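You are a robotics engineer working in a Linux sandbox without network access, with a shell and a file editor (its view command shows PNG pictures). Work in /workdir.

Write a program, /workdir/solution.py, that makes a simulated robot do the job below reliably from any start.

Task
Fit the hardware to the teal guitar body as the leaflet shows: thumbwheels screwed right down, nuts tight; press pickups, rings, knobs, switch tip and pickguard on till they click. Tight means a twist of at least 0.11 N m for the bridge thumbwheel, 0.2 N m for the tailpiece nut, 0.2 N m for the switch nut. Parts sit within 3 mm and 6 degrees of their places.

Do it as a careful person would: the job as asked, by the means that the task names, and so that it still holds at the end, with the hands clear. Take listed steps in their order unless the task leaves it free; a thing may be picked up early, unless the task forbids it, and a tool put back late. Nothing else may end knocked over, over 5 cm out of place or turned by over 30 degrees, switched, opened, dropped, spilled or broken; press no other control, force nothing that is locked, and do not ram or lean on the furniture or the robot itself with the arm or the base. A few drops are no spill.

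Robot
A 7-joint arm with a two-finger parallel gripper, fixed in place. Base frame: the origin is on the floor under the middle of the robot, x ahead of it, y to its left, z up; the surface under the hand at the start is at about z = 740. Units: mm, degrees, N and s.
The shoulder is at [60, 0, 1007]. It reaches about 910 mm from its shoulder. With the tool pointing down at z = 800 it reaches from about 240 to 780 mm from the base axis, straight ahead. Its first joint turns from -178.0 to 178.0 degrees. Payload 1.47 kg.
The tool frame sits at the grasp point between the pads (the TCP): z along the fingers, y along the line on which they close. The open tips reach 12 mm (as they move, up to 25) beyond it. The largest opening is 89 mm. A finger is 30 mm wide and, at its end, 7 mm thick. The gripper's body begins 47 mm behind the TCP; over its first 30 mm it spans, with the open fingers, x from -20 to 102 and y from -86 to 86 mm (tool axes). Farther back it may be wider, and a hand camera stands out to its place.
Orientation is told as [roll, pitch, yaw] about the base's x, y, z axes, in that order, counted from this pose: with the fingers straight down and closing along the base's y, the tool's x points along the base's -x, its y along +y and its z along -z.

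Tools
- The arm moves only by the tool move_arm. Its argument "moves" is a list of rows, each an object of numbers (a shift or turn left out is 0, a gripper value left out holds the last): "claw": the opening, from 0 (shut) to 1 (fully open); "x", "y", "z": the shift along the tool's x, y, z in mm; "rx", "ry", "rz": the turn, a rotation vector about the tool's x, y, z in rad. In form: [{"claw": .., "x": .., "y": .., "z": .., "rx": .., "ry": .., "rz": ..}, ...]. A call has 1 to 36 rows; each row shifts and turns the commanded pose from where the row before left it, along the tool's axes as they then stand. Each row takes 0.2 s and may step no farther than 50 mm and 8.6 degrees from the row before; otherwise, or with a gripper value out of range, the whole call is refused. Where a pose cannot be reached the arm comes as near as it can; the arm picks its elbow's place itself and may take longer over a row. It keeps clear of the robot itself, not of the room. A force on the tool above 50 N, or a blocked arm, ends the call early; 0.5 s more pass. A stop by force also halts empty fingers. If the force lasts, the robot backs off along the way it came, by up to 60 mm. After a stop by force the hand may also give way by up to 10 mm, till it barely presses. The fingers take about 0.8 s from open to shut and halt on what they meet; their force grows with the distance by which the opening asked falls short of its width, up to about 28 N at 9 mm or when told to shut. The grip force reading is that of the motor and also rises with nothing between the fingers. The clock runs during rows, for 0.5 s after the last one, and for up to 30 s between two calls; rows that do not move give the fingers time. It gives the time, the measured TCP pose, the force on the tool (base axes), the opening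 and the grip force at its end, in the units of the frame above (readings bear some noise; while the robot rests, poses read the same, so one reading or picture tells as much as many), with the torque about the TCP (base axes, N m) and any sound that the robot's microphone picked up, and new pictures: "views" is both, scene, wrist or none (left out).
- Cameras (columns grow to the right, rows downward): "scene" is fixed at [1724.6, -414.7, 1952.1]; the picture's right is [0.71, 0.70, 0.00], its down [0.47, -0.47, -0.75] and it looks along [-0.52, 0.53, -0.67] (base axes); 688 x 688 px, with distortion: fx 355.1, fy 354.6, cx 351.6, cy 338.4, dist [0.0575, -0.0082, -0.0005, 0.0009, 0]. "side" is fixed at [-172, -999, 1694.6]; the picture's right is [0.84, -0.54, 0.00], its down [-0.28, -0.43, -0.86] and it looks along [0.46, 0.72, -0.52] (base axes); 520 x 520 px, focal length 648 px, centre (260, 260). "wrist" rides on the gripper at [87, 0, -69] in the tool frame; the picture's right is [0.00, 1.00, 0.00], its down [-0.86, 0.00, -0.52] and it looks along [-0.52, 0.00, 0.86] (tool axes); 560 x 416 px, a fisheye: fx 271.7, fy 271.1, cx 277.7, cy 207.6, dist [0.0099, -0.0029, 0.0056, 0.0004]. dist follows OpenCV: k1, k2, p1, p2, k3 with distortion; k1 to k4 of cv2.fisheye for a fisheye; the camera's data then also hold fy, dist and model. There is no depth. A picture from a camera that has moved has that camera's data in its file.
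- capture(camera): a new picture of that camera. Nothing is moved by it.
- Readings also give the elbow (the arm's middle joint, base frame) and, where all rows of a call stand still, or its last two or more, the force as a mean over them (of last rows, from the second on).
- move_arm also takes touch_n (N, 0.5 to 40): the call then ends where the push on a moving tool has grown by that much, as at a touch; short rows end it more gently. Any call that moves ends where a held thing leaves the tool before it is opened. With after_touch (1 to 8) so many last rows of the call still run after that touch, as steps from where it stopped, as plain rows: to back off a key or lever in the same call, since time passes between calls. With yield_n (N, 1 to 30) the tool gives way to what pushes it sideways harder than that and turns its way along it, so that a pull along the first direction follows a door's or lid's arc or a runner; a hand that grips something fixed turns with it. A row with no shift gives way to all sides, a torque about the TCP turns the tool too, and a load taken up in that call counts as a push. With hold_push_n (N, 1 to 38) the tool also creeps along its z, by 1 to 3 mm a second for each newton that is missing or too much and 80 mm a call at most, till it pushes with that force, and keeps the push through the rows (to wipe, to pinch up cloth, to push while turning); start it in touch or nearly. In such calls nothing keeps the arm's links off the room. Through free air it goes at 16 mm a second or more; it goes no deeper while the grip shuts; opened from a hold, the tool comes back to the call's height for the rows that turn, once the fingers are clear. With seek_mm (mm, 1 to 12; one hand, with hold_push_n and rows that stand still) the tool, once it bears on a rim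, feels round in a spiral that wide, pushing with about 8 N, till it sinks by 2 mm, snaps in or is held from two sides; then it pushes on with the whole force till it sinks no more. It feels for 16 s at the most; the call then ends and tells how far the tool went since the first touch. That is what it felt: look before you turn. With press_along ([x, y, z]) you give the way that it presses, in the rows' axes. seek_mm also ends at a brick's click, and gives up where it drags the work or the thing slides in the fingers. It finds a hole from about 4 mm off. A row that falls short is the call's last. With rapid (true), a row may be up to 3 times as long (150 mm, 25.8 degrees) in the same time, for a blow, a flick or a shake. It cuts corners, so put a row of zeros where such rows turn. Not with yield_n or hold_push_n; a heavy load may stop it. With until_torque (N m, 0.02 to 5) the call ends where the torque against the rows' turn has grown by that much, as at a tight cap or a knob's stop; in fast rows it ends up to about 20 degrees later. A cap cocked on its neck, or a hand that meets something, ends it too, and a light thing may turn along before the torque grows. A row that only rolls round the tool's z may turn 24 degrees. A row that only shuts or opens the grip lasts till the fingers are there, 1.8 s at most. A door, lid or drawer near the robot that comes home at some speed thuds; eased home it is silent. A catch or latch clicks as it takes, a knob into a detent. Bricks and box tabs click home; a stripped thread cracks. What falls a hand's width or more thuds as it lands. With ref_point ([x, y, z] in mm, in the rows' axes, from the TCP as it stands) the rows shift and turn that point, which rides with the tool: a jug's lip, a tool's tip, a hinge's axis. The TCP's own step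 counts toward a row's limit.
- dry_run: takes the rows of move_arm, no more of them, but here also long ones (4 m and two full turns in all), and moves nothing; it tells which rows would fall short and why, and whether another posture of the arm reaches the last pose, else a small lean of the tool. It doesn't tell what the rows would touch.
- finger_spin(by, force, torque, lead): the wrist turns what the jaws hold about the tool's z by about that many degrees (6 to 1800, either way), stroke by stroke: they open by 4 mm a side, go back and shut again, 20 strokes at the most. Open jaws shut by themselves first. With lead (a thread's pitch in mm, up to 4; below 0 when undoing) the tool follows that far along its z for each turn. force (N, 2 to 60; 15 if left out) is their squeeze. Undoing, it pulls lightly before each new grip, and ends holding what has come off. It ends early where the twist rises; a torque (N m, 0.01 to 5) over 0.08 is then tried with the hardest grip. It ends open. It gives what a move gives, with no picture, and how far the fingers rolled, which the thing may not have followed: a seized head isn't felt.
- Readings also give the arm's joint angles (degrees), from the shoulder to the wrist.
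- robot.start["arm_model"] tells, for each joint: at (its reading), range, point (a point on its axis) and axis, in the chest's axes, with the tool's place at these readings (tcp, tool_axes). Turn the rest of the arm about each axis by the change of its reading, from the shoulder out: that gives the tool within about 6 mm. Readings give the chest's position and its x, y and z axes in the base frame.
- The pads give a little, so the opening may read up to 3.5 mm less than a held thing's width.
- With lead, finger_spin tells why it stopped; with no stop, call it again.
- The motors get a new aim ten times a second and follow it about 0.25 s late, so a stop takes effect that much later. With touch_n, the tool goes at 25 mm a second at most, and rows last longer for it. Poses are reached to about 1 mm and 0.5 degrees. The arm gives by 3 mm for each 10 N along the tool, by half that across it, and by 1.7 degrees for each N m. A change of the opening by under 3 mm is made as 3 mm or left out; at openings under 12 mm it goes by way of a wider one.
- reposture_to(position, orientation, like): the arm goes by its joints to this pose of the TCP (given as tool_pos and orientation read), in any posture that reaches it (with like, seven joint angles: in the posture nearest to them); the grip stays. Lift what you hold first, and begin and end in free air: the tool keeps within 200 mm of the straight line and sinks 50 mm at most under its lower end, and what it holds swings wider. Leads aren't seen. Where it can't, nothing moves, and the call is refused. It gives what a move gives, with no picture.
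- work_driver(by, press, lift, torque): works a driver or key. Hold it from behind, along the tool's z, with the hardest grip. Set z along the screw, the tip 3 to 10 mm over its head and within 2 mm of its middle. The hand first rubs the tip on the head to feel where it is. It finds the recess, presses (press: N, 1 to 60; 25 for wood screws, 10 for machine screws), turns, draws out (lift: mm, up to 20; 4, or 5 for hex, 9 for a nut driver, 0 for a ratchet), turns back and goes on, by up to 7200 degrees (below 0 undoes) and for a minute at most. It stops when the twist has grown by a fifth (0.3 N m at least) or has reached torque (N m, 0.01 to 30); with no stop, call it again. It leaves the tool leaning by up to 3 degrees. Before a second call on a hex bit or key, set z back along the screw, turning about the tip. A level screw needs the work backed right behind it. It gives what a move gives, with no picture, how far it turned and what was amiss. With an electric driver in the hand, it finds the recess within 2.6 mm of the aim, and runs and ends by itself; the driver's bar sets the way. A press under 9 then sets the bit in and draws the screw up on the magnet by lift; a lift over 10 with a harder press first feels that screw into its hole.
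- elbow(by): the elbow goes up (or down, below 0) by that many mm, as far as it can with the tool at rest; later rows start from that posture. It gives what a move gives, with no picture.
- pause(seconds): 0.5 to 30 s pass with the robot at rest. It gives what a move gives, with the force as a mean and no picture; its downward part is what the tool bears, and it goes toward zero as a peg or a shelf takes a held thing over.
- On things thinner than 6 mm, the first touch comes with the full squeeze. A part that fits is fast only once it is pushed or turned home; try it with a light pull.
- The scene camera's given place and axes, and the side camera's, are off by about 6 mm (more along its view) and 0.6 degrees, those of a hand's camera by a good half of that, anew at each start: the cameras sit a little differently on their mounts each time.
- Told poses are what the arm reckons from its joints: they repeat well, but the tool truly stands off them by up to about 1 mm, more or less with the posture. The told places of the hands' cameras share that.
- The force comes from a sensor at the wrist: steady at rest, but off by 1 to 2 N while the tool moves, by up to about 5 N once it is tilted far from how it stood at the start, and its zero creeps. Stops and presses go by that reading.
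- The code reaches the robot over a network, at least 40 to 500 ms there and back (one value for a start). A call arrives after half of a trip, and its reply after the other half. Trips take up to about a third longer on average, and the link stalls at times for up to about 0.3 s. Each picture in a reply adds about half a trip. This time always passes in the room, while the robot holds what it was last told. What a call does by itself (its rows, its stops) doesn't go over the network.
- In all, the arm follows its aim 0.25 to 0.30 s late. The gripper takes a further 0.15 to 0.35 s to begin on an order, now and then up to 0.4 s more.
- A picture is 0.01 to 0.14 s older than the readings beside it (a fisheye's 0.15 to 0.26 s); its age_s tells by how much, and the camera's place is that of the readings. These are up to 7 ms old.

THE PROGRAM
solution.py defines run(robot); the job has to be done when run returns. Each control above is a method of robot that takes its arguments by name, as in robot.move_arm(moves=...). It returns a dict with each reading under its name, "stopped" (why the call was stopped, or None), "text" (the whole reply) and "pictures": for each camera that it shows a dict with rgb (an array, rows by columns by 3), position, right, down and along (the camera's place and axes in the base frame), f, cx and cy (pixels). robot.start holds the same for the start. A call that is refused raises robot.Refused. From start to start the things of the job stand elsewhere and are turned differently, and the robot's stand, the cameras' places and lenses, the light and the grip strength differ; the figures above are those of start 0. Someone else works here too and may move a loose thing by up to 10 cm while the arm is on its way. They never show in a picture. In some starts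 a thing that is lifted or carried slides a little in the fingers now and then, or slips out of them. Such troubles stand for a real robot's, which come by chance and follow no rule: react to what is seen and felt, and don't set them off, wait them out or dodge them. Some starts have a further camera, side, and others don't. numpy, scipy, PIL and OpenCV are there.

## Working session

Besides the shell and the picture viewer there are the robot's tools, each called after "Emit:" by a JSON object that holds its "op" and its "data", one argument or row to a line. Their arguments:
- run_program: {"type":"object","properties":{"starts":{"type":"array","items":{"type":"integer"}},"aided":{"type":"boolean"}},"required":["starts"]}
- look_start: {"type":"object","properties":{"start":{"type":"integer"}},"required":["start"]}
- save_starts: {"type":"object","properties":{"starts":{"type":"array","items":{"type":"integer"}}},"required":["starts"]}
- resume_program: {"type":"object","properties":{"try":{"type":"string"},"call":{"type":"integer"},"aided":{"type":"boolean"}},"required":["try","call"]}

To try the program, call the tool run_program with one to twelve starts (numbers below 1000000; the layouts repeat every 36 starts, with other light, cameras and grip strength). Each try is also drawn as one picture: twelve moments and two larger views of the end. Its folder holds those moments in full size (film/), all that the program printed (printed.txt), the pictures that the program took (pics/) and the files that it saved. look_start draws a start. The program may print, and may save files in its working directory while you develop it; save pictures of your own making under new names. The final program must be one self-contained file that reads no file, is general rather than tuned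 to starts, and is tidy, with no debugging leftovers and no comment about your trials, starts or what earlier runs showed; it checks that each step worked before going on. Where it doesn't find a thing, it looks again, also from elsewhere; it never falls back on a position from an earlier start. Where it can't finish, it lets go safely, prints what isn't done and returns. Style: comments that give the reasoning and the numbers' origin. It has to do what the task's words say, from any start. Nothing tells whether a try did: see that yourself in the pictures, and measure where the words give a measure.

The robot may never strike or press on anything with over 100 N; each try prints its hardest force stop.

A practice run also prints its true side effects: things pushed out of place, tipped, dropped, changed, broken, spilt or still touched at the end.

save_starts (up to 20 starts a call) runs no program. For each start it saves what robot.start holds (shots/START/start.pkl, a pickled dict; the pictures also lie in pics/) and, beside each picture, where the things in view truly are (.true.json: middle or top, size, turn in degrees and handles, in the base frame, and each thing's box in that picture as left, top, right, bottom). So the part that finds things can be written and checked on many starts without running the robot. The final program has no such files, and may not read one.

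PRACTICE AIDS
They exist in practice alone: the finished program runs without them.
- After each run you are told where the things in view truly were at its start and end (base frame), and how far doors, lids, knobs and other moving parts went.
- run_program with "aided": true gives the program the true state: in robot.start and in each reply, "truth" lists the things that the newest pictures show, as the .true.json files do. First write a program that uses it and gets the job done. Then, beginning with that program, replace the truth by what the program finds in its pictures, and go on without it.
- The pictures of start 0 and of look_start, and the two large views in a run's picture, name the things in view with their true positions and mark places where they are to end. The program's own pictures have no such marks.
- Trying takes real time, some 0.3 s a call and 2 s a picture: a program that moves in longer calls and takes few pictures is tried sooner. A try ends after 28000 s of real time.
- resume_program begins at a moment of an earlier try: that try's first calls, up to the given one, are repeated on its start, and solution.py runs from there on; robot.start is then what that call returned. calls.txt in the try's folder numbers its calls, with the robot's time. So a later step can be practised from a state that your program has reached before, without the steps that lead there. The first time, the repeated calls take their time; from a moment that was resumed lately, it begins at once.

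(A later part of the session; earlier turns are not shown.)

```bash
cd /workdir; ls; ls dev; wc -l dev/p*.py; cat solution.py; cat dev/build.py; cat dev/harness.py
```

```text
dev
old
pics
runs
shots
solution.py
start0
v
__pycache__
build.py
cam.py
core0.py
dbg.py
evs.py
exp2.py
exp3.py
harness.py
lab.py
lg.sh
mock.py
p1_geom.py
p2_shape.py
p3_pic.py
p4_parts.py
p5_arm.py
p6_grasp.py
p7_find.py
p8_scene.py
p9_job.py
replay.py
resurvey.py
stress.py
sumlog.py
    93 dev/p1_geom.py
   142 dev/p2_shape.py
   204 dev/p3_pic.py
   136 dev/p4_parts.py
   289 dev/p5_arm.py
    94 dev/p6_grasp.py
   268 dev/p7_find.py
   251 dev/p8_scene.py
   511 dev/p9_job.py
  1988 total
import sys; sys.path.insert(0,'/workdir/dev')
import stress
PLANS={540:[(2,12)],541:[(17,12)],542:[(11,0),(17,12)],543:[(11,12)],544:[(9,5),(10,5)],547:[(0,5),(1,5)],545:[(0,0),(1,0),(3,10)],
 546:[(6,4),(7,4),(8,4)],548:[(11,0),(13,3),(14,3),(15,3)],549:[(11,0),(16,10)],550:[(2,0),(4,5),(5,5)],551:[(11,0),(12,10)]}
def run(robot):
    n=stress.start_number()
    stress.run(robot,PLANS[n],2000,flip={547:(0,),551:(12,)}.get(n,()))
"joins p1..p9 into one file"
import re,glob,sys
out=[]
for f in sorted(glob.glob('/workdir/dev/p[0-9]_*.py')):
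    lines=[l for l in open(f).read().split('\n') if not re.match(r'from p\d_\w+ import \*',l) and not l.rstrip().endswith('# dev') and not re.match(r'\s*note\(',l)]
    out.append('\n'.join(lines).strip('\n'))
s=re.sub(r'\n{4,}','\n\n\n','\n\n\n'.join(out))+'\n'
compile(s,'solution.py','exec'); open(sys.argv[1] if len(sys.argv)>1 else '/workdir/solution.py','w').write(s); print(s.count('\n'),'lines; longest',max(map(len,s.split('\n'))))
"development harness: logs notes and calls"
import os; os.environ['OMP_NUM_THREADS']=os.environ['OPENBLAS_NUM_THREADS']='1'
import sys, time, pickle, traceback, fcntl, resource
from p9_job import *
import p8_scene
cv2.setNumThreads(1)
np.set_printoptions(precision=2,suppress=True,linewidth=250)
def show(T): return np.r_[T[:3,3],Rotation.from_matrix(T[:3,:3]).as_euler('xyz',degrees=True)]
def fmt(t):
    if isinstance(t,np.ndarray) and t.shape==(4,4): return '('+' '.join('%.1f'%v for v in show(t))+')'
    if isinstance(t,np.ndarray): return '['+' '.join('%.1f'%v for v in t.ravel())+']'
    if isinstance(t,(float,np.floating)): return '%.2f'%t
    return str(t)
NAMES={'bridge':'guitar bridge','thumbwheel':'bridge thumbwheel','ring':'pickup ring','knob':'dome knob'}
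def truth_of(tap,kind=None,last=18):
    out={}
    for tr in tap.truths[-last:]:
        for t in tr:
            if kind is None or t['name']==NAMES.get(kind,kind): out[(t['name'],)+tuple(np.round(np.array(t['centre'])/3))]=t
    return list(out.values())
def brief(ts): return '; '.join('%s tilt %s'%([round(v) for v in t['centre']],t.get('tilt')) for t in ts)
def record(job,tap,what,k0,before,**more):
    with open('rec.pkl','ab') as f: pickle.dump(dict(what=what,n=tap.n,shots=tap.shots[k0:],before=before,truth=truth_of(tap,None,len(tap.shots)-k0),**more),f)
def tapped(job,tap):
    "records surveys and close looks for replay"
    sc=job.scene; survey,close=sc.survey,sc.close_look
    def small():
        d=state(job); d.pop('land'); d.pop('tall'); d.pop('offsets'); return d
    job.kind=None; locate=sc.locate
    def l2(kind): job.kind=kind; return locate(kind)
    sc.locate=l2
    def s2():
        k0,b=len(tap.shots),small(); survey(); record(job,tap,'survey',k0,b,wanted=dict(sc.wanted()),after=small(),kind=job.kind)
        if job.kind: note('truth',job.kind,brief(truth_of(tap,job.kind)))
    def c2(part,*a):
        k0,b=len(tap.shots),small(); r=close(part,*a); record(job,tap,'close',k0,b,part=tuple(part),result=r and tuple(r))
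        ts=sorted(truth_of(tap,part.kind,3),key=lambda t:np.linalg.norm(t['centre']-middle(r or part)))[:1]
        if ts and (not r or np.linalg.norm(ts[0]['centre']-middle(r))>2.5 or abs((ts[0].get('tilt') or 0)-angle(r.T[:3,2],Z))>6): note('  MISMATCH',brief(ts),r and (middle(r).round(),round(angle(r.T[:3,2],Z))))
        return r
    sc.survey,sc.close_look=s2,c2
class Tap:
    "counts and logs the robot's calls"
    def __init__(s,robot,log): s.r=robot; s.start=robot.start; s.Refused=robot.Refused; s.n=0; s.t=0; s.log=log; s.last=robot.start; s.truth=robot.start.get('truth'); s.shots=[]; s.truths=[]; s.all=open('all.txt','w',buffering=1)
    def __getattr__(s,name):
        def f(**kw):
            try: r=getattr(s.r,name)(**kw)
            except s.Refused as e: print(f'#{s.n} {name} REFUSED {e}',file=s.log); raise
            s.n+=1; s.t=r.get('time_s',s.t)
            if name=='capture':
                s.truth=r.get('truth'); s.shots.append((list(r['pictures']['wrist']['position']),s.last['grip_width'])); s.truths=s.truths[-17:]+[s.truth or []]; return r
            s.last=r
            print(f"#{s.n} t{s.t:.0f} {name} n={len(kw.get('moves',()))} {' '.join(f'{k}={v}' for k,v in kw.items() if k not in ('moves','position','orientation','like','press_along'))} p={fmt(np.array(r['tool_pos']))} o={fmt(np.array(r['orientation']))} F={fmt(np.array(r['force']))} w={r['grip_width']} {str(r['stopped'] or '')[:60]}",file=s.all)
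            extra=[l for l in r['text'].split('\n') if l and not l.startswith(('time_s','tool_pos','orientation','force','mean force','torque','grip','joint','elbow','chest','truth','stops so far')) and 'as was asked' not in l and 'shut on nothing' not in l]
            if extra: print(f"#{s.n} t{s.t:.0f} {name} p={fmt(np.array(r['tool_pos']))} F={fmt(np.array(r['force']))} w={r['grip_width']}",' | '.join(extra)[:260].replace('; the commanded pose is now the measured one',''),file=s.log)
            return r
        return f
def begin(robot):
    log=open('log.txt','w',buffering=1); tap=Tap(robot,log); t0=time.time()
    def hook(*a):
        if a[0]=='=====': a[-1] and save(a[-1],tap); a=a[:-1]+('real %.0f cpu %.0f MB %d'%(time.time()-t0,time.process_time(),resource.getrusage(0).ru_maxrss//1024),)
        if a[0]=='hand':
            T=a[-1]; m=apply(T,SHAPES[a[1]].middle); near=sorted(tap.truth or [],key=lambda t:np.linalg.norm(t['centre']-m))
            a=a[:-1]+((np.array(near[0]['centre'])-m,near[0]['tilt']) if near and np.linalg.norm(near[0]['centre']-m)<25 else ())
        print(f'#{tap.n} t{tap.t:.0f}',*map(fmt,a),file=log)
    NOTES.append(hook)
    return tap,log
def state(job):
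    sc=job.scene
    return dict(mount=job.arm.eye.mount,wood=job.arm.eye.wood,offsets=job.arm.offsets[-20:],B=sc.B,fitted=list(sc.fitted),loose=[tuple(p) for p in sc.loose],land=sc.land.astype('float16'),tall=job.arm.tall)
def save(job,tap): pickle.dump(state(job),open(f'state{tap.n:04d}.pkl','wb'))
def restore(job,path):
    d=pickle.load(open(path,'rb')); sc=job.scene; a=job.arm
    a.eye.mount,a.eye.wood,a.offsets,sc.B,sc.fitted,sc.land,a.tall=d['mount'],d['wood'],d['offsets'],d['B'],d['fitted'],d['land'].astype(float),d['tall']; sc.loose=[Part(*p) for p in d['loose']]
def start_number(): return int(os.getcwd().split('start')[-1].split('_')[0])
def runpic(run,n,state,width=88.8):
    import json
    d=json.load(open(f'/workdir/runs/{run}/pics/{n:03d}_wrist.json')); d['rgb']=cv2.imread(f'/workdir/runs/{run}/pics/{n:03d}_wrist.png')[...,::-1]
    eye=Eye(); eye.mount,eye.wood=state['mount'],state['wood']; return Picture(d,width,eye)
def logged_run(robot,cap=6000):
    "the plain job, with logs"
    import p9_job
    tap,log=begin(robot); sys.stdout=log; J=p9_job.Job; t0=time.time()
    class Logged(J):
        def __init__(s,r):
            J.__init__(s,r); tapped(s,tap); locate=s.scene.locate
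            def capped(kind):
                if tap.t>cap or time.time()-t0>2.2*cap: raise Lost('OVER')
                return locate(kind)
            s.scene.locate=capped
    p9_job.Job=Logged; p9_job.run(tap); note('=====','end',None)
```

```bash
cd /workdir; cat dev/p1_geom.py dev/p2_shape.py dev/p3_pic.py
```

```text
"""Fits the hardware to the teal guitar body, in the order of the leaflet.

All seeing is done with the wrist camera. Colour gives the rough place of a thing; its exact pose comes from
fitting the edges of its known shape to pictures from several sides. Each part is taken (and first stood upright
on the bench if it lies otherwise), measured again in the fingers, lowered onto its seat by feel, and then screwed,
pressed or laid. A step counts as done only when a twist, a click or a look says so; else it is tried again.

Units are mm, degrees and N. A pose is a 4 by 4 matrix. A part's own frame has x along its length, z up, and its
origin under its middle; the body's has y along the strings, away from the neck, and its origin on the top face.
"""
import collections
import functools
import itertools
import re

import cv2
import numpy as np
from scipy import ndimage
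from scipy.linalg import block_diag
from scipy.spatial import ConvexHull
from scipy.spatial.distance import cdist
from scipy.spatial.transform import Rotation

NOTES = []  # dev


def note(*things):  # dev
    for hook in NOTES:  # dev
        hook(*things)  # dev


# ---------------------------------------------------------------- Poses

X, Y, Z = np.eye(3)


def turn(axis, degrees):
    """Rotation matrix about a unit axis."""
    return cv2.Rodrigues(np.radians(degrees) * np.asarray(axis, float))[0]


def rotvec(R):
    return Rotation.from_matrix(R).as_rotvec()


def pose(p=(0, 0, 0), R=np.eye(3)):
    T = np.eye(4)
    T[:3, :3], T[:3, 3] = R, p
    return T


def inv(T):
    return pose(-T[:3, :3].T @ T[:3, 3], T[:3, :3].T)


def apply(T, points):
    return np.asarray(points, float) @ T[:3, :3].T + T[:3, 3]


def shifted(T, by):
    """The pose moved by a vector of the frame that it is given in."""
    return pose(T[:3, 3] + by, T[:3, :3])


def nudged(T, step):
    """The pose shifted by step[:3] and turned about its own origin by step[3:] (rad)."""
    return pose(T[:3, 3] + step[:3], cv2.Rodrigues(np.array(step[3:6], float))[0] @ T[:3, :3])


def gap(A, B):
    """Distance and angle between two poses."""
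    return np.linalg.norm(A[:3, 3] - B[:3, 3]), np.degrees(np.linalg.norm(rotvec(A[:3, :3].T @ B[:3, :3])))


def unit(v):
    return v / np.maximum(np.linalg.norm(v, axis=-1, keepdims=True), 1e-9)


def angle(a, b):
    return float(np.degrees(np.arccos(np.clip(unit(a) @ unit(b), -1, 1))))


def align(a, b):
    """The smallest rotation that takes direction a to direction b."""
    axis = np.cross(a, b)
    if np.linalg.norm(axis) < 1e-6:
        axis = np.cross(a, X if abs(a[0]) < 0.7 else Y)
    return turn(unit(axis), angle(a, b))


def ramp(value, none, full):
    """A soft threshold: 0 at `none` and beyond, 1 at `full` and beyond."""
    return np.clip((value - none) / (full - none), 0, 1)
from p1_geom import *


# ---------------------------------------------------------------- Shapes

def circle(radius, z, at=(0, 0), n=32):
    a = np.arange(n) * 2 * np.pi / n
    return np.c_[at[0] + radius * np.cos(a), at[1] + radius * np.sin(a), np.full(n, z)]


def rect(x_size, y_size, z, at=(0, 0), cut=0.0):
    """Corners of a rectangle at height z; `cut` chamfers them."""
    a, b = x_size / 2, y_size / 2
    half = [(a, cut - b), (a, b - cut), (a - cut, b), (cut - a, b)] if cut else [(a, -b), (a, b)]
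    xy = np.r_[half, -np.array(half)] + at
    return np.c_[xy, np.full(len(xy), z)]


def block(x_size, y_size, z0, z1, at=(0, 0), cut=0.0):
    return np.r_[rect(x_size, y_size, z0, at, cut), rect(x_size, y_size, z1, at, cut)]


def rod(diameter, z0, z1, at=(0, 0)):
    return np.r_[circle(diameter / 2, z0, at), circle(diameter / 2, z1, at)]


def disc(diameter, z, at=(0, 0), facing=1):
    """A round mark (a hole, pole or cap) on a face that looks up (1) or down (-1)."""
    return circle(diameter / 2, z, at, 16), facing * Z


def bores(diameter, top, places=((0, 0),)):
    """The marks of holes that go right through a part."""
    return [disc(diameter, z, at, facing) for at in places for z, facing in ((top, 1), (0, -1))]


class Solid:
    """A convex piece, kept as its corners, face planes and edges."""

    def __init__(self, corners):
        hull = ConvexHull(corners)
        self.corners = corners[hull.vertices]
        self.planes = np.unique(hull.equations.round(5), axis=0)
        self.middle = (corners.min(0) + corners.max(0)) / 2
        self.radius = np.linalg.norm(corners - self.middle, axis=1).max()
        self.edges = []
        normals = hull.equations[:, :3]
        for i, (face, neighbours) in enumerate(zip(hull.simplices, hull.neighbors)):
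            for k, j in enumerate(neighbours):
                if j > i and normals[i] @ normals[j] < 0.9999:
                    a, b = corners[np.delete(face, k)]
                    self.edges.append((a, b, normals[i], normals[j]))

    def depth(self, points):
        """How far points lie inside (below 0: about that far outside)."""
        return -(points @ self.planes[:, :3].T + self.planes[:, 3]).max(-1)

    def hides(self, points, eye, margin):
        """Whether the piece, grown by `margin`, lies between the points and the eye."""
        rays = eye - points
        t = np.clip(((self.middle - points) * rays).sum(1) / (rays * rays).sum(1), 0, 1)
        near = np.linalg.norm(points + t[:, None] * rays - self.middle, axis=1) < self.radius + 2 * abs(margin)
        # Only rays that come near are clipped against the planes; what is left of a ray lies inside.
        height = points[near] @ self.planes[:, :3].T + self.planes[:, 3] - margin
        rate = rays[near] @ self.planes[:, :3].T
        cross = -height / np.where(np.abs(rate) < 1e-9, 1e-9, rate)
        enter = np.where(rate < -1e-9, cross, 0).max(1)
        leave = np.where(rate < -1e-9, 1, cross).min(1)
        near[near] = np.maximum(enter, 0) < np.minimum(leave, 1)
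        return near


class Shape:
    """A rigid thing: convex pieces, and outlines drawn on its faces.

    `points` sample all of its edges, `step` apart; `core` are points well inside it.
    """

    def __init__(self, pieces=(), marks=(), step=2.0):
        self.solids, self.marks = [Solid(np.asarray(p, float)) for p in pieces], marks
        # An edge of over 30 degrees shows as a crease; the facets of a round side show only as its silhouette.
        edges = [e + (e[2] @ e[3] < 0.85,) for s in self.solids for e in s.edges]
        for line, normal in marks:
            edges += [(a, b, normal, normal, True) for a, b in zip(line, np.roll(line, -1, 0))]
        rows = []
        for a, b, n1, n2, sharp in edges:
            count = max(1, round(np.linalg.norm(b - a) / step))
            for k in range(count):
                rows.append(np.r_[a + (b - a) * (k + 0.5) / count, (b - a) / count, n1, n2, sharp])
        rows = np.array(rows)
        self.points, self.spans, self.side1, self.side2 = np.split(rows[:, :12], 4, axis=1)
        self.sharp = rows[:, 12] > 0
        low, high = self.points.min(0), self.points.max(0)
        self.middle = (low + high) / 2
        inside = np.random.default_rng(0).uniform(low, high, (1000, 3))
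        self.core = inside[np.max([s.depth(inside) for s in self.solids], 0) > 0.8][:60]

    def hides(self, points, eye, margin=-0.15):
        """Whether the shape covers the points; the slight shrinking keeps it from covering its own edges."""
        hidden = np.zeros(len(points), bool)
        for solid in self.solids:
            hidden |= solid.hides(points, eye, margin)
        return hidden

    def facing(self, eye):
        """Indices of the edge samples that face the eye: creases, marks and the silhouette."""
        rays = unit(eye - self.points)
        f1, f2 = (rays * self.side1).sum(1), (rays * self.side2).sum(1)
        return np.flatnonzero(np.where(self.sharp, np.maximum(f1, f2) > 0.1, f1 * f2 < 0))

    def seen_from(self, eye):
        index = self.facing(eye)
        return index[~self.hides(self.points[index], eye)]


def joined(placed):
    """One shape made of several, given as (shape, pose)."""
    return Shape([apply(T, solid.corners) for shape, T in placed for solid in shape.solids],
                 [(apply(T, line), T[:3, :3] @ normal) for shape, T in placed for line, normal in shape.marks])


def finger_reach(width):
    """How far the tips lie beyond the TCP: they swing on 55 mm links, which gives 12 mm when open and 25 at most."""
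    return np.sqrt(55 ** 2 - (width / 2 - 8.5) ** 2) - 29.85


@functools.lru_cache(None)
def finger_shape(width):
    """Both fingers in the tool frame: a 30 by 7 mm plate, a rib behind it, and the links above."""
    tip, pieces = finger_reach(width), []
    for side in (1, -1):
        inner = side * width / 2
        pieces += [block(30, 7, tip - 40, tip, (0, inner + side * 3.5)),
                   block(20, 13, tip - 40, tip - 16, (0, inner + side * 6.5)),
                   np.r_[rect(34, 20, tip - 36, (0, inner + side * 16)), rect(40, 66, -60, (0, side * 47))]]
    return Shape(pieces, step=1000)


def fingertips(width):
    """The last millimetre of both fingers."""
    tip = finger_reach(width)
    return Shape([block(30, 7, tip - 1, tip, (0, side * (width / 2 + 3.5))) for side in (1, -1)], step=1000)
from p2_shape import *

# ---------------------------------------------------------------- Pictures

# The wrist camera on the tool, as the robot tells it: it looks 31 degrees in from the tool's z.
MOUNT = pose((86.66, 0, -69.38), turn(Y, -31.14) @ np.c_[Y, -X, Z])
COLUMNS = 560


class Eye:
    """What has to be learnt of the wrist camera: where it truly sits, and the colour that it gives the bench."""

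    def __init__(self):
        self.mount = MOUNT.copy()
        self.wood = np.zeros(3)


def log_colour(rgb):
    """Redness, blueness and brightness as logarithms, so that a cast or an exposure only shifts them."""
    r, g, b = np.moveaxis(np.log(rgb + np.float32(4)), -1, 0)
    return np.stack([r - g, b - g, g], -1)


def share(colour, tint):
    """How well a tint, counted from the bench's wood, goes with a colour or with any of several (0 to 1).

    The limits lie between the materials' own tints: against wood, steel, white and black ("plain") are bluer,
    gold and orange less blue, and teal far less red. Shade makes all things redder and less blue, which is taken out.
    """
    red, blue, light = np.moveaxis(tint, -1, 0)
    shade = np.minimum(light, 0)
    warm, cool = red + 0.08 * shade, blue - 0.15 * shade
    if colour == "plain":
        return ramp(cool, 0.12, 0.22) * ramp(red, 0.08 - 0.08 * shade, -0.04 - 0.08 * shade) * ramp(red, -0.7, -0.5)
    if colour == "pale":
        return share("plain", tint) * ramp(light, -2.0, -1.5)
    if colour == "dark":
        return share("plain", tint) * ramp(light, -0.6, -1.4)
    if colour == "cream":
        return (ramp(cool, 0.03, 0.1) * ramp(cool, 0.36, 0.28) * ramp(warm, 0.04, -0.02)
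                * ramp(light, -2.0, -1.5) * ramp(red, -0.7, -0.5))
    if colour == "gold":
        return (ramp(blue - 0.22 * shade + 2 * np.minimum(red, 0), -0.2, -0.35)
                * ramp(warm, 0.32, 0.22) * ramp(red, -0.5, -0.4))
    if colour == "orange":
        return ramp(cool, -0.2, -0.4) * ramp(warm, 0.15, 0.25)
    if colour == "teal":
        return ramp(red, -0.5, -0.8)
    if colour == "felt":
        return ramp(warm, 0.02, 0.1) * ramp(warm, 0.7, 0.6) * ramp(cool, 0.12, 0.22)
    if colour == "wood":
        return (ramp(np.abs(blue - 0.22 * shade), 0.2 - 0.06 * shade, 0.12 - 0.06 * shade)
                * ramp(np.abs(red + 0.11 * shade), 0.13, 0.08))
    return np.minimum(sum(share(c, tint) for c in colour.split()), 1)


def sample(image, pixels):
    """An image's values at any array of pixel positions (OpenCV takes them only as a rectangle of limited width)."""
    flat = pixels.reshape(-1, 2).astype(np.float32)
    count = len(flat)
    out = cv2.remap(image, np.resize(flat, (count // 1024 + 1, 1024, 2)), None, cv2.INTER_LINEAR,
                    borderMode=cv2.BORDER_REPLICATE)
    return out.reshape((-1,) + image.shape[2:])[:count].reshape(pixels.shape[:-1] + image.shape[2:])


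class Picture:
    """A picture of the wrist camera, with the tool's pose and the opening of the fingers at the time."""

    def __init__(self, data, width, eye):
        axes = Rotation.from_matrix(np.c_[data["right"], data["down"], data["along"]]).as_matrix()
        self.tool = pose(data["position"], axes) @ inv(MOUNT)
        self.eye, self.width, self.rgb = eye, width, data["rgb"]
        self.focal = np.array([data["f"], data["fy"]])
        self.centre = np.array([data["cx"], data["cy"]])
        self.dist = data["dist"]

    @property
    def camera(self):
        return self.tool @ self.eye.mount

    def soft(self):
        """The picture with its grain evened out: the root makes the noise alike in dark and bright parts."""
        return cv2.GaussianBlur(np.sqrt(self.rgb.astype(np.float32) + 6), (0, 0), 0.6)

    def tint(self):
        """Log colour against the bench's wood; the lit wood in this very picture sets the exposure."""
        tint = log_colour(self.soft ** 2 - 6) - self.eye.wood
        few = tint[::4, ::4].reshape(-1, 3)
        wood = few[(np.abs(few[:, 0]) < 0.06) & (np.abs(few[:, 1]) < 0.09) & (few[:, 2] > -1), 2]
        return (tint - (0, 0, np.percentile(wood, 70) if len(wood) > 200 else 0)).astype(np.float32)

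    def directions(self):
        """Edge direction at each pixel as a complex number of twice the angle; it averages to 0 on clutter."""
        g = cv2.Sobel(self.soft, -1, 1, 0, scale=1 / 8) + 1j * cv2.Sobel(self.soft, -1, 0, 1, scale=1 / 8)
        field = (g * g).sum(2) / ((np.abs(g) ** 2).sum(2) + 0.45 ** 2)   # slopes under 0.45 are mostly noise
        return ndimage.gaussian_filter(field.astype(np.complex64), 1.0)

    def project(self, points):
        """Pixels of points in the base frame, by OpenCV's fisheye model."""
        q = apply(inv(self.camera), points)
        r = np.maximum(np.hypot(q[..., 0], q[..., 1]), 1e-9)
        t = np.arctan2(r, q[..., 2])
        k, t2 = self.dist, t * t
        bent = t * (1 + t2 * (k[0] + t2 * (k[1] + t2 * (k[2] + t2 * k[3]))))
        return self.centre + self.focal * q[..., :2] * (bent / r)[..., None]

    def clear(self, points, pixels):
        """Whether points show: inside the lens's circle, above the gripper's body (row 360) and not behind a finger."""
        u, v = pixels[..., 0], pixels[..., 1]
        ok = (u > 6) & (u < COLUMNS - 7) & (v > 6) & (v < 360) & (np.hypot(u - 278, v - 208) < 285)
        ok[ok] = ~finger_shape(round(self.width)).hides(apply(inv(self.tool), points[ok]), self.eye.mount[:3, 3], 0.6)
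        return ok


# quality: the share of a shape's visible edges that the pictures bear out. Mere clutter gives about 0.25,
# the thing itself 0.5 to 0.8. evidence: the length of edge that is borne out beyond what clutter gives.
Fit = collections.namedtuple("Fit", "T quality evidence")
LIKELY, SURE = 0.42, 0.5


def edge_terms(pic, shape, T, reach, others):
    """Looks for each visible edge sample of a shape across its direction, up to `reach` pixels away.

    Returns the samples, the pixels that each moves across per mm of x, y and z, how far off its edge is found,
    how clear that edge is, and the sample's weight by its length; or None if no sample shows.
    """
    eye = pic.camera[:3, 3]
    index = shape.seen_from(apply(inv(T), eye))
    points, spans = apply(T, shape.points[index]), shape.spans[index] @ T[:3, :3].T
    pixels = pic.project(points)
    keep = pic.clear(points, pixels)
    for other, where in others:
        keep[keep] = ~other.hides(apply(inv(where), points[keep]), apply(inv(where), eye))
    if not keep.any():
        return None
    points, spans, pixels = points[keep], spans[keep], pixels[keep]
    slope = (pic.project(points[:, None] + 0.1 * np.eye(3)) - pixels[:, None]) / 0.1
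    along = np.einsum("ni,nij->nj", spans, slope)
    length = np.linalg.norm(along, axis=1)
    normal = unit(along)[:, ::-1] * (1, -1)
    # A profile across the edge in half pixels, averaged along it against the grain.
    offsets = np.arange(-reach - 1.5, reach + 1.51, 0.5)
    smear = unit(along) * np.clip(length, 2, 6)[:, None]
    grid = (pixels[:, None, None] + offsets[None, :, None, None] * normal[:, None, None]
            + np.array([-0.4, 0, 0.4])[None, None, :, None] * smear[:, None, None])
    profile = sample(pic.soft, grid).mean(2)
    strength = np.linalg.norm(profile[:, 3:] - profile[:, :-3], axis=2) / 1.5
    offsets = offsets[:-3] + 0.75
    # Of its peaks a strong and near one is taken, and placed between the samples by a parabola.
    mid = strength[:, 1:-1]
    peak = (mid >= strength[:, :-2]) & (mid > strength[:, 2:])
    merit = peak * mid / (mid + 1.0) * np.exp(-0.5 * (offsets[1:-1] / (0.7 * reach)) ** 2)
    best = merit.argmax(1) + 1
    a, b, c = (strength[np.arange(len(best)), best + k] for k in (-1, 0, 1))
    miss = offsets[best] + 0.25 * np.clip((a - c) / np.minimum(a - 2 * b + c, -1e-6), -2, 2)
    clearness = (merit.max(1) > 0) * b * b / (b * b + 0.35 ** 2)
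    return points, np.einsum("nij,nj->ni", slope, normal), miss, clearness, np.minimum(length, 5) / 3


def stiffness(sigma, axes=np.eye(3)):
    """Inverse covariance of a pose that is known to sigma: mm along, and degrees about, three axes."""
    both = block_diag(axes, axes)
    return both / np.r_[sigma[:3], np.radians(sigma[3:])] ** 2 @ both.T


def fit(pics, shape, T, reaches, sigma, axes=np.eye(3), others=(), eye=None):
    """Gauss-Newton fit of a shape's pose to the edges in the pictures, with one round for each reach (pixels).

    The pose is known beforehand to sigma; `others` are (shape, pose) of things that may hide it. With an eye,
    the camera's mount is fitted as well: the robot tells it only to about 4 mm and 0.5 degrees.
    """
    prior, hold = T, stiffness(sigma, axes)
    if eye:
        hold = block_diag(hold, stiffness((4, 4, 4, 0.5, 0.5, 0.5)))
    for reach in reaches:
        terms = []
        for pic in pics:
            edges = edge_terms(pic, shape, T, reach, others)
            if edges:
                points, pull = edges[:2]
                rows = np.c_[pull, np.cross(points - T[:3, 3], pull)]
                if eye:
                    R = pic.tool[:3, :3]
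                    rows = np.c_[rows, -pull @ R, -np.cross(points - pic.camera[:3, 3], pull) @ R]
                terms.append((rows, *edges[2:]))
        if not terms:
            return Fit(T, 0.0, 0.0)
        J, miss, clearness, size = map(np.concatenate, zip(*terms))
        back = np.r_[prior[:3, 3] - T[:3, 3], rotvec(prior[:3, :3] @ T[:3, :3].T)]
        if eye:
            back = np.r_[back, MOUNT[:3, 3] - eye.mount[:3, 3], rotvec(MOUNT[:3, :3] @ eye.mount[:3, :3].T)]
        step = np.zeros(J.shape[1])
        for scale in (0.6, 0.45, 0.3, 0.3):
            # Edges that don't agree with the rest count less and less.
            w = clearness * size / (1 + ((miss - J @ step) / (scale * reach)) ** 2) ** 2
            step = np.linalg.solve((J.T * w) @ J + hold, (J.T * w) @ miss + hold @ back)
        T = nudged(T, step[:6])
        if eye:
            eye.mount = nudged(eye.mount, step[6:])
    quality = (clearness * size * np.exp(-0.5 * ((miss - J @ step) / 0.8) ** 2)).sum() / size.sum()
    return Fit(T, quality, (quality - 0.25) * size.sum())
```

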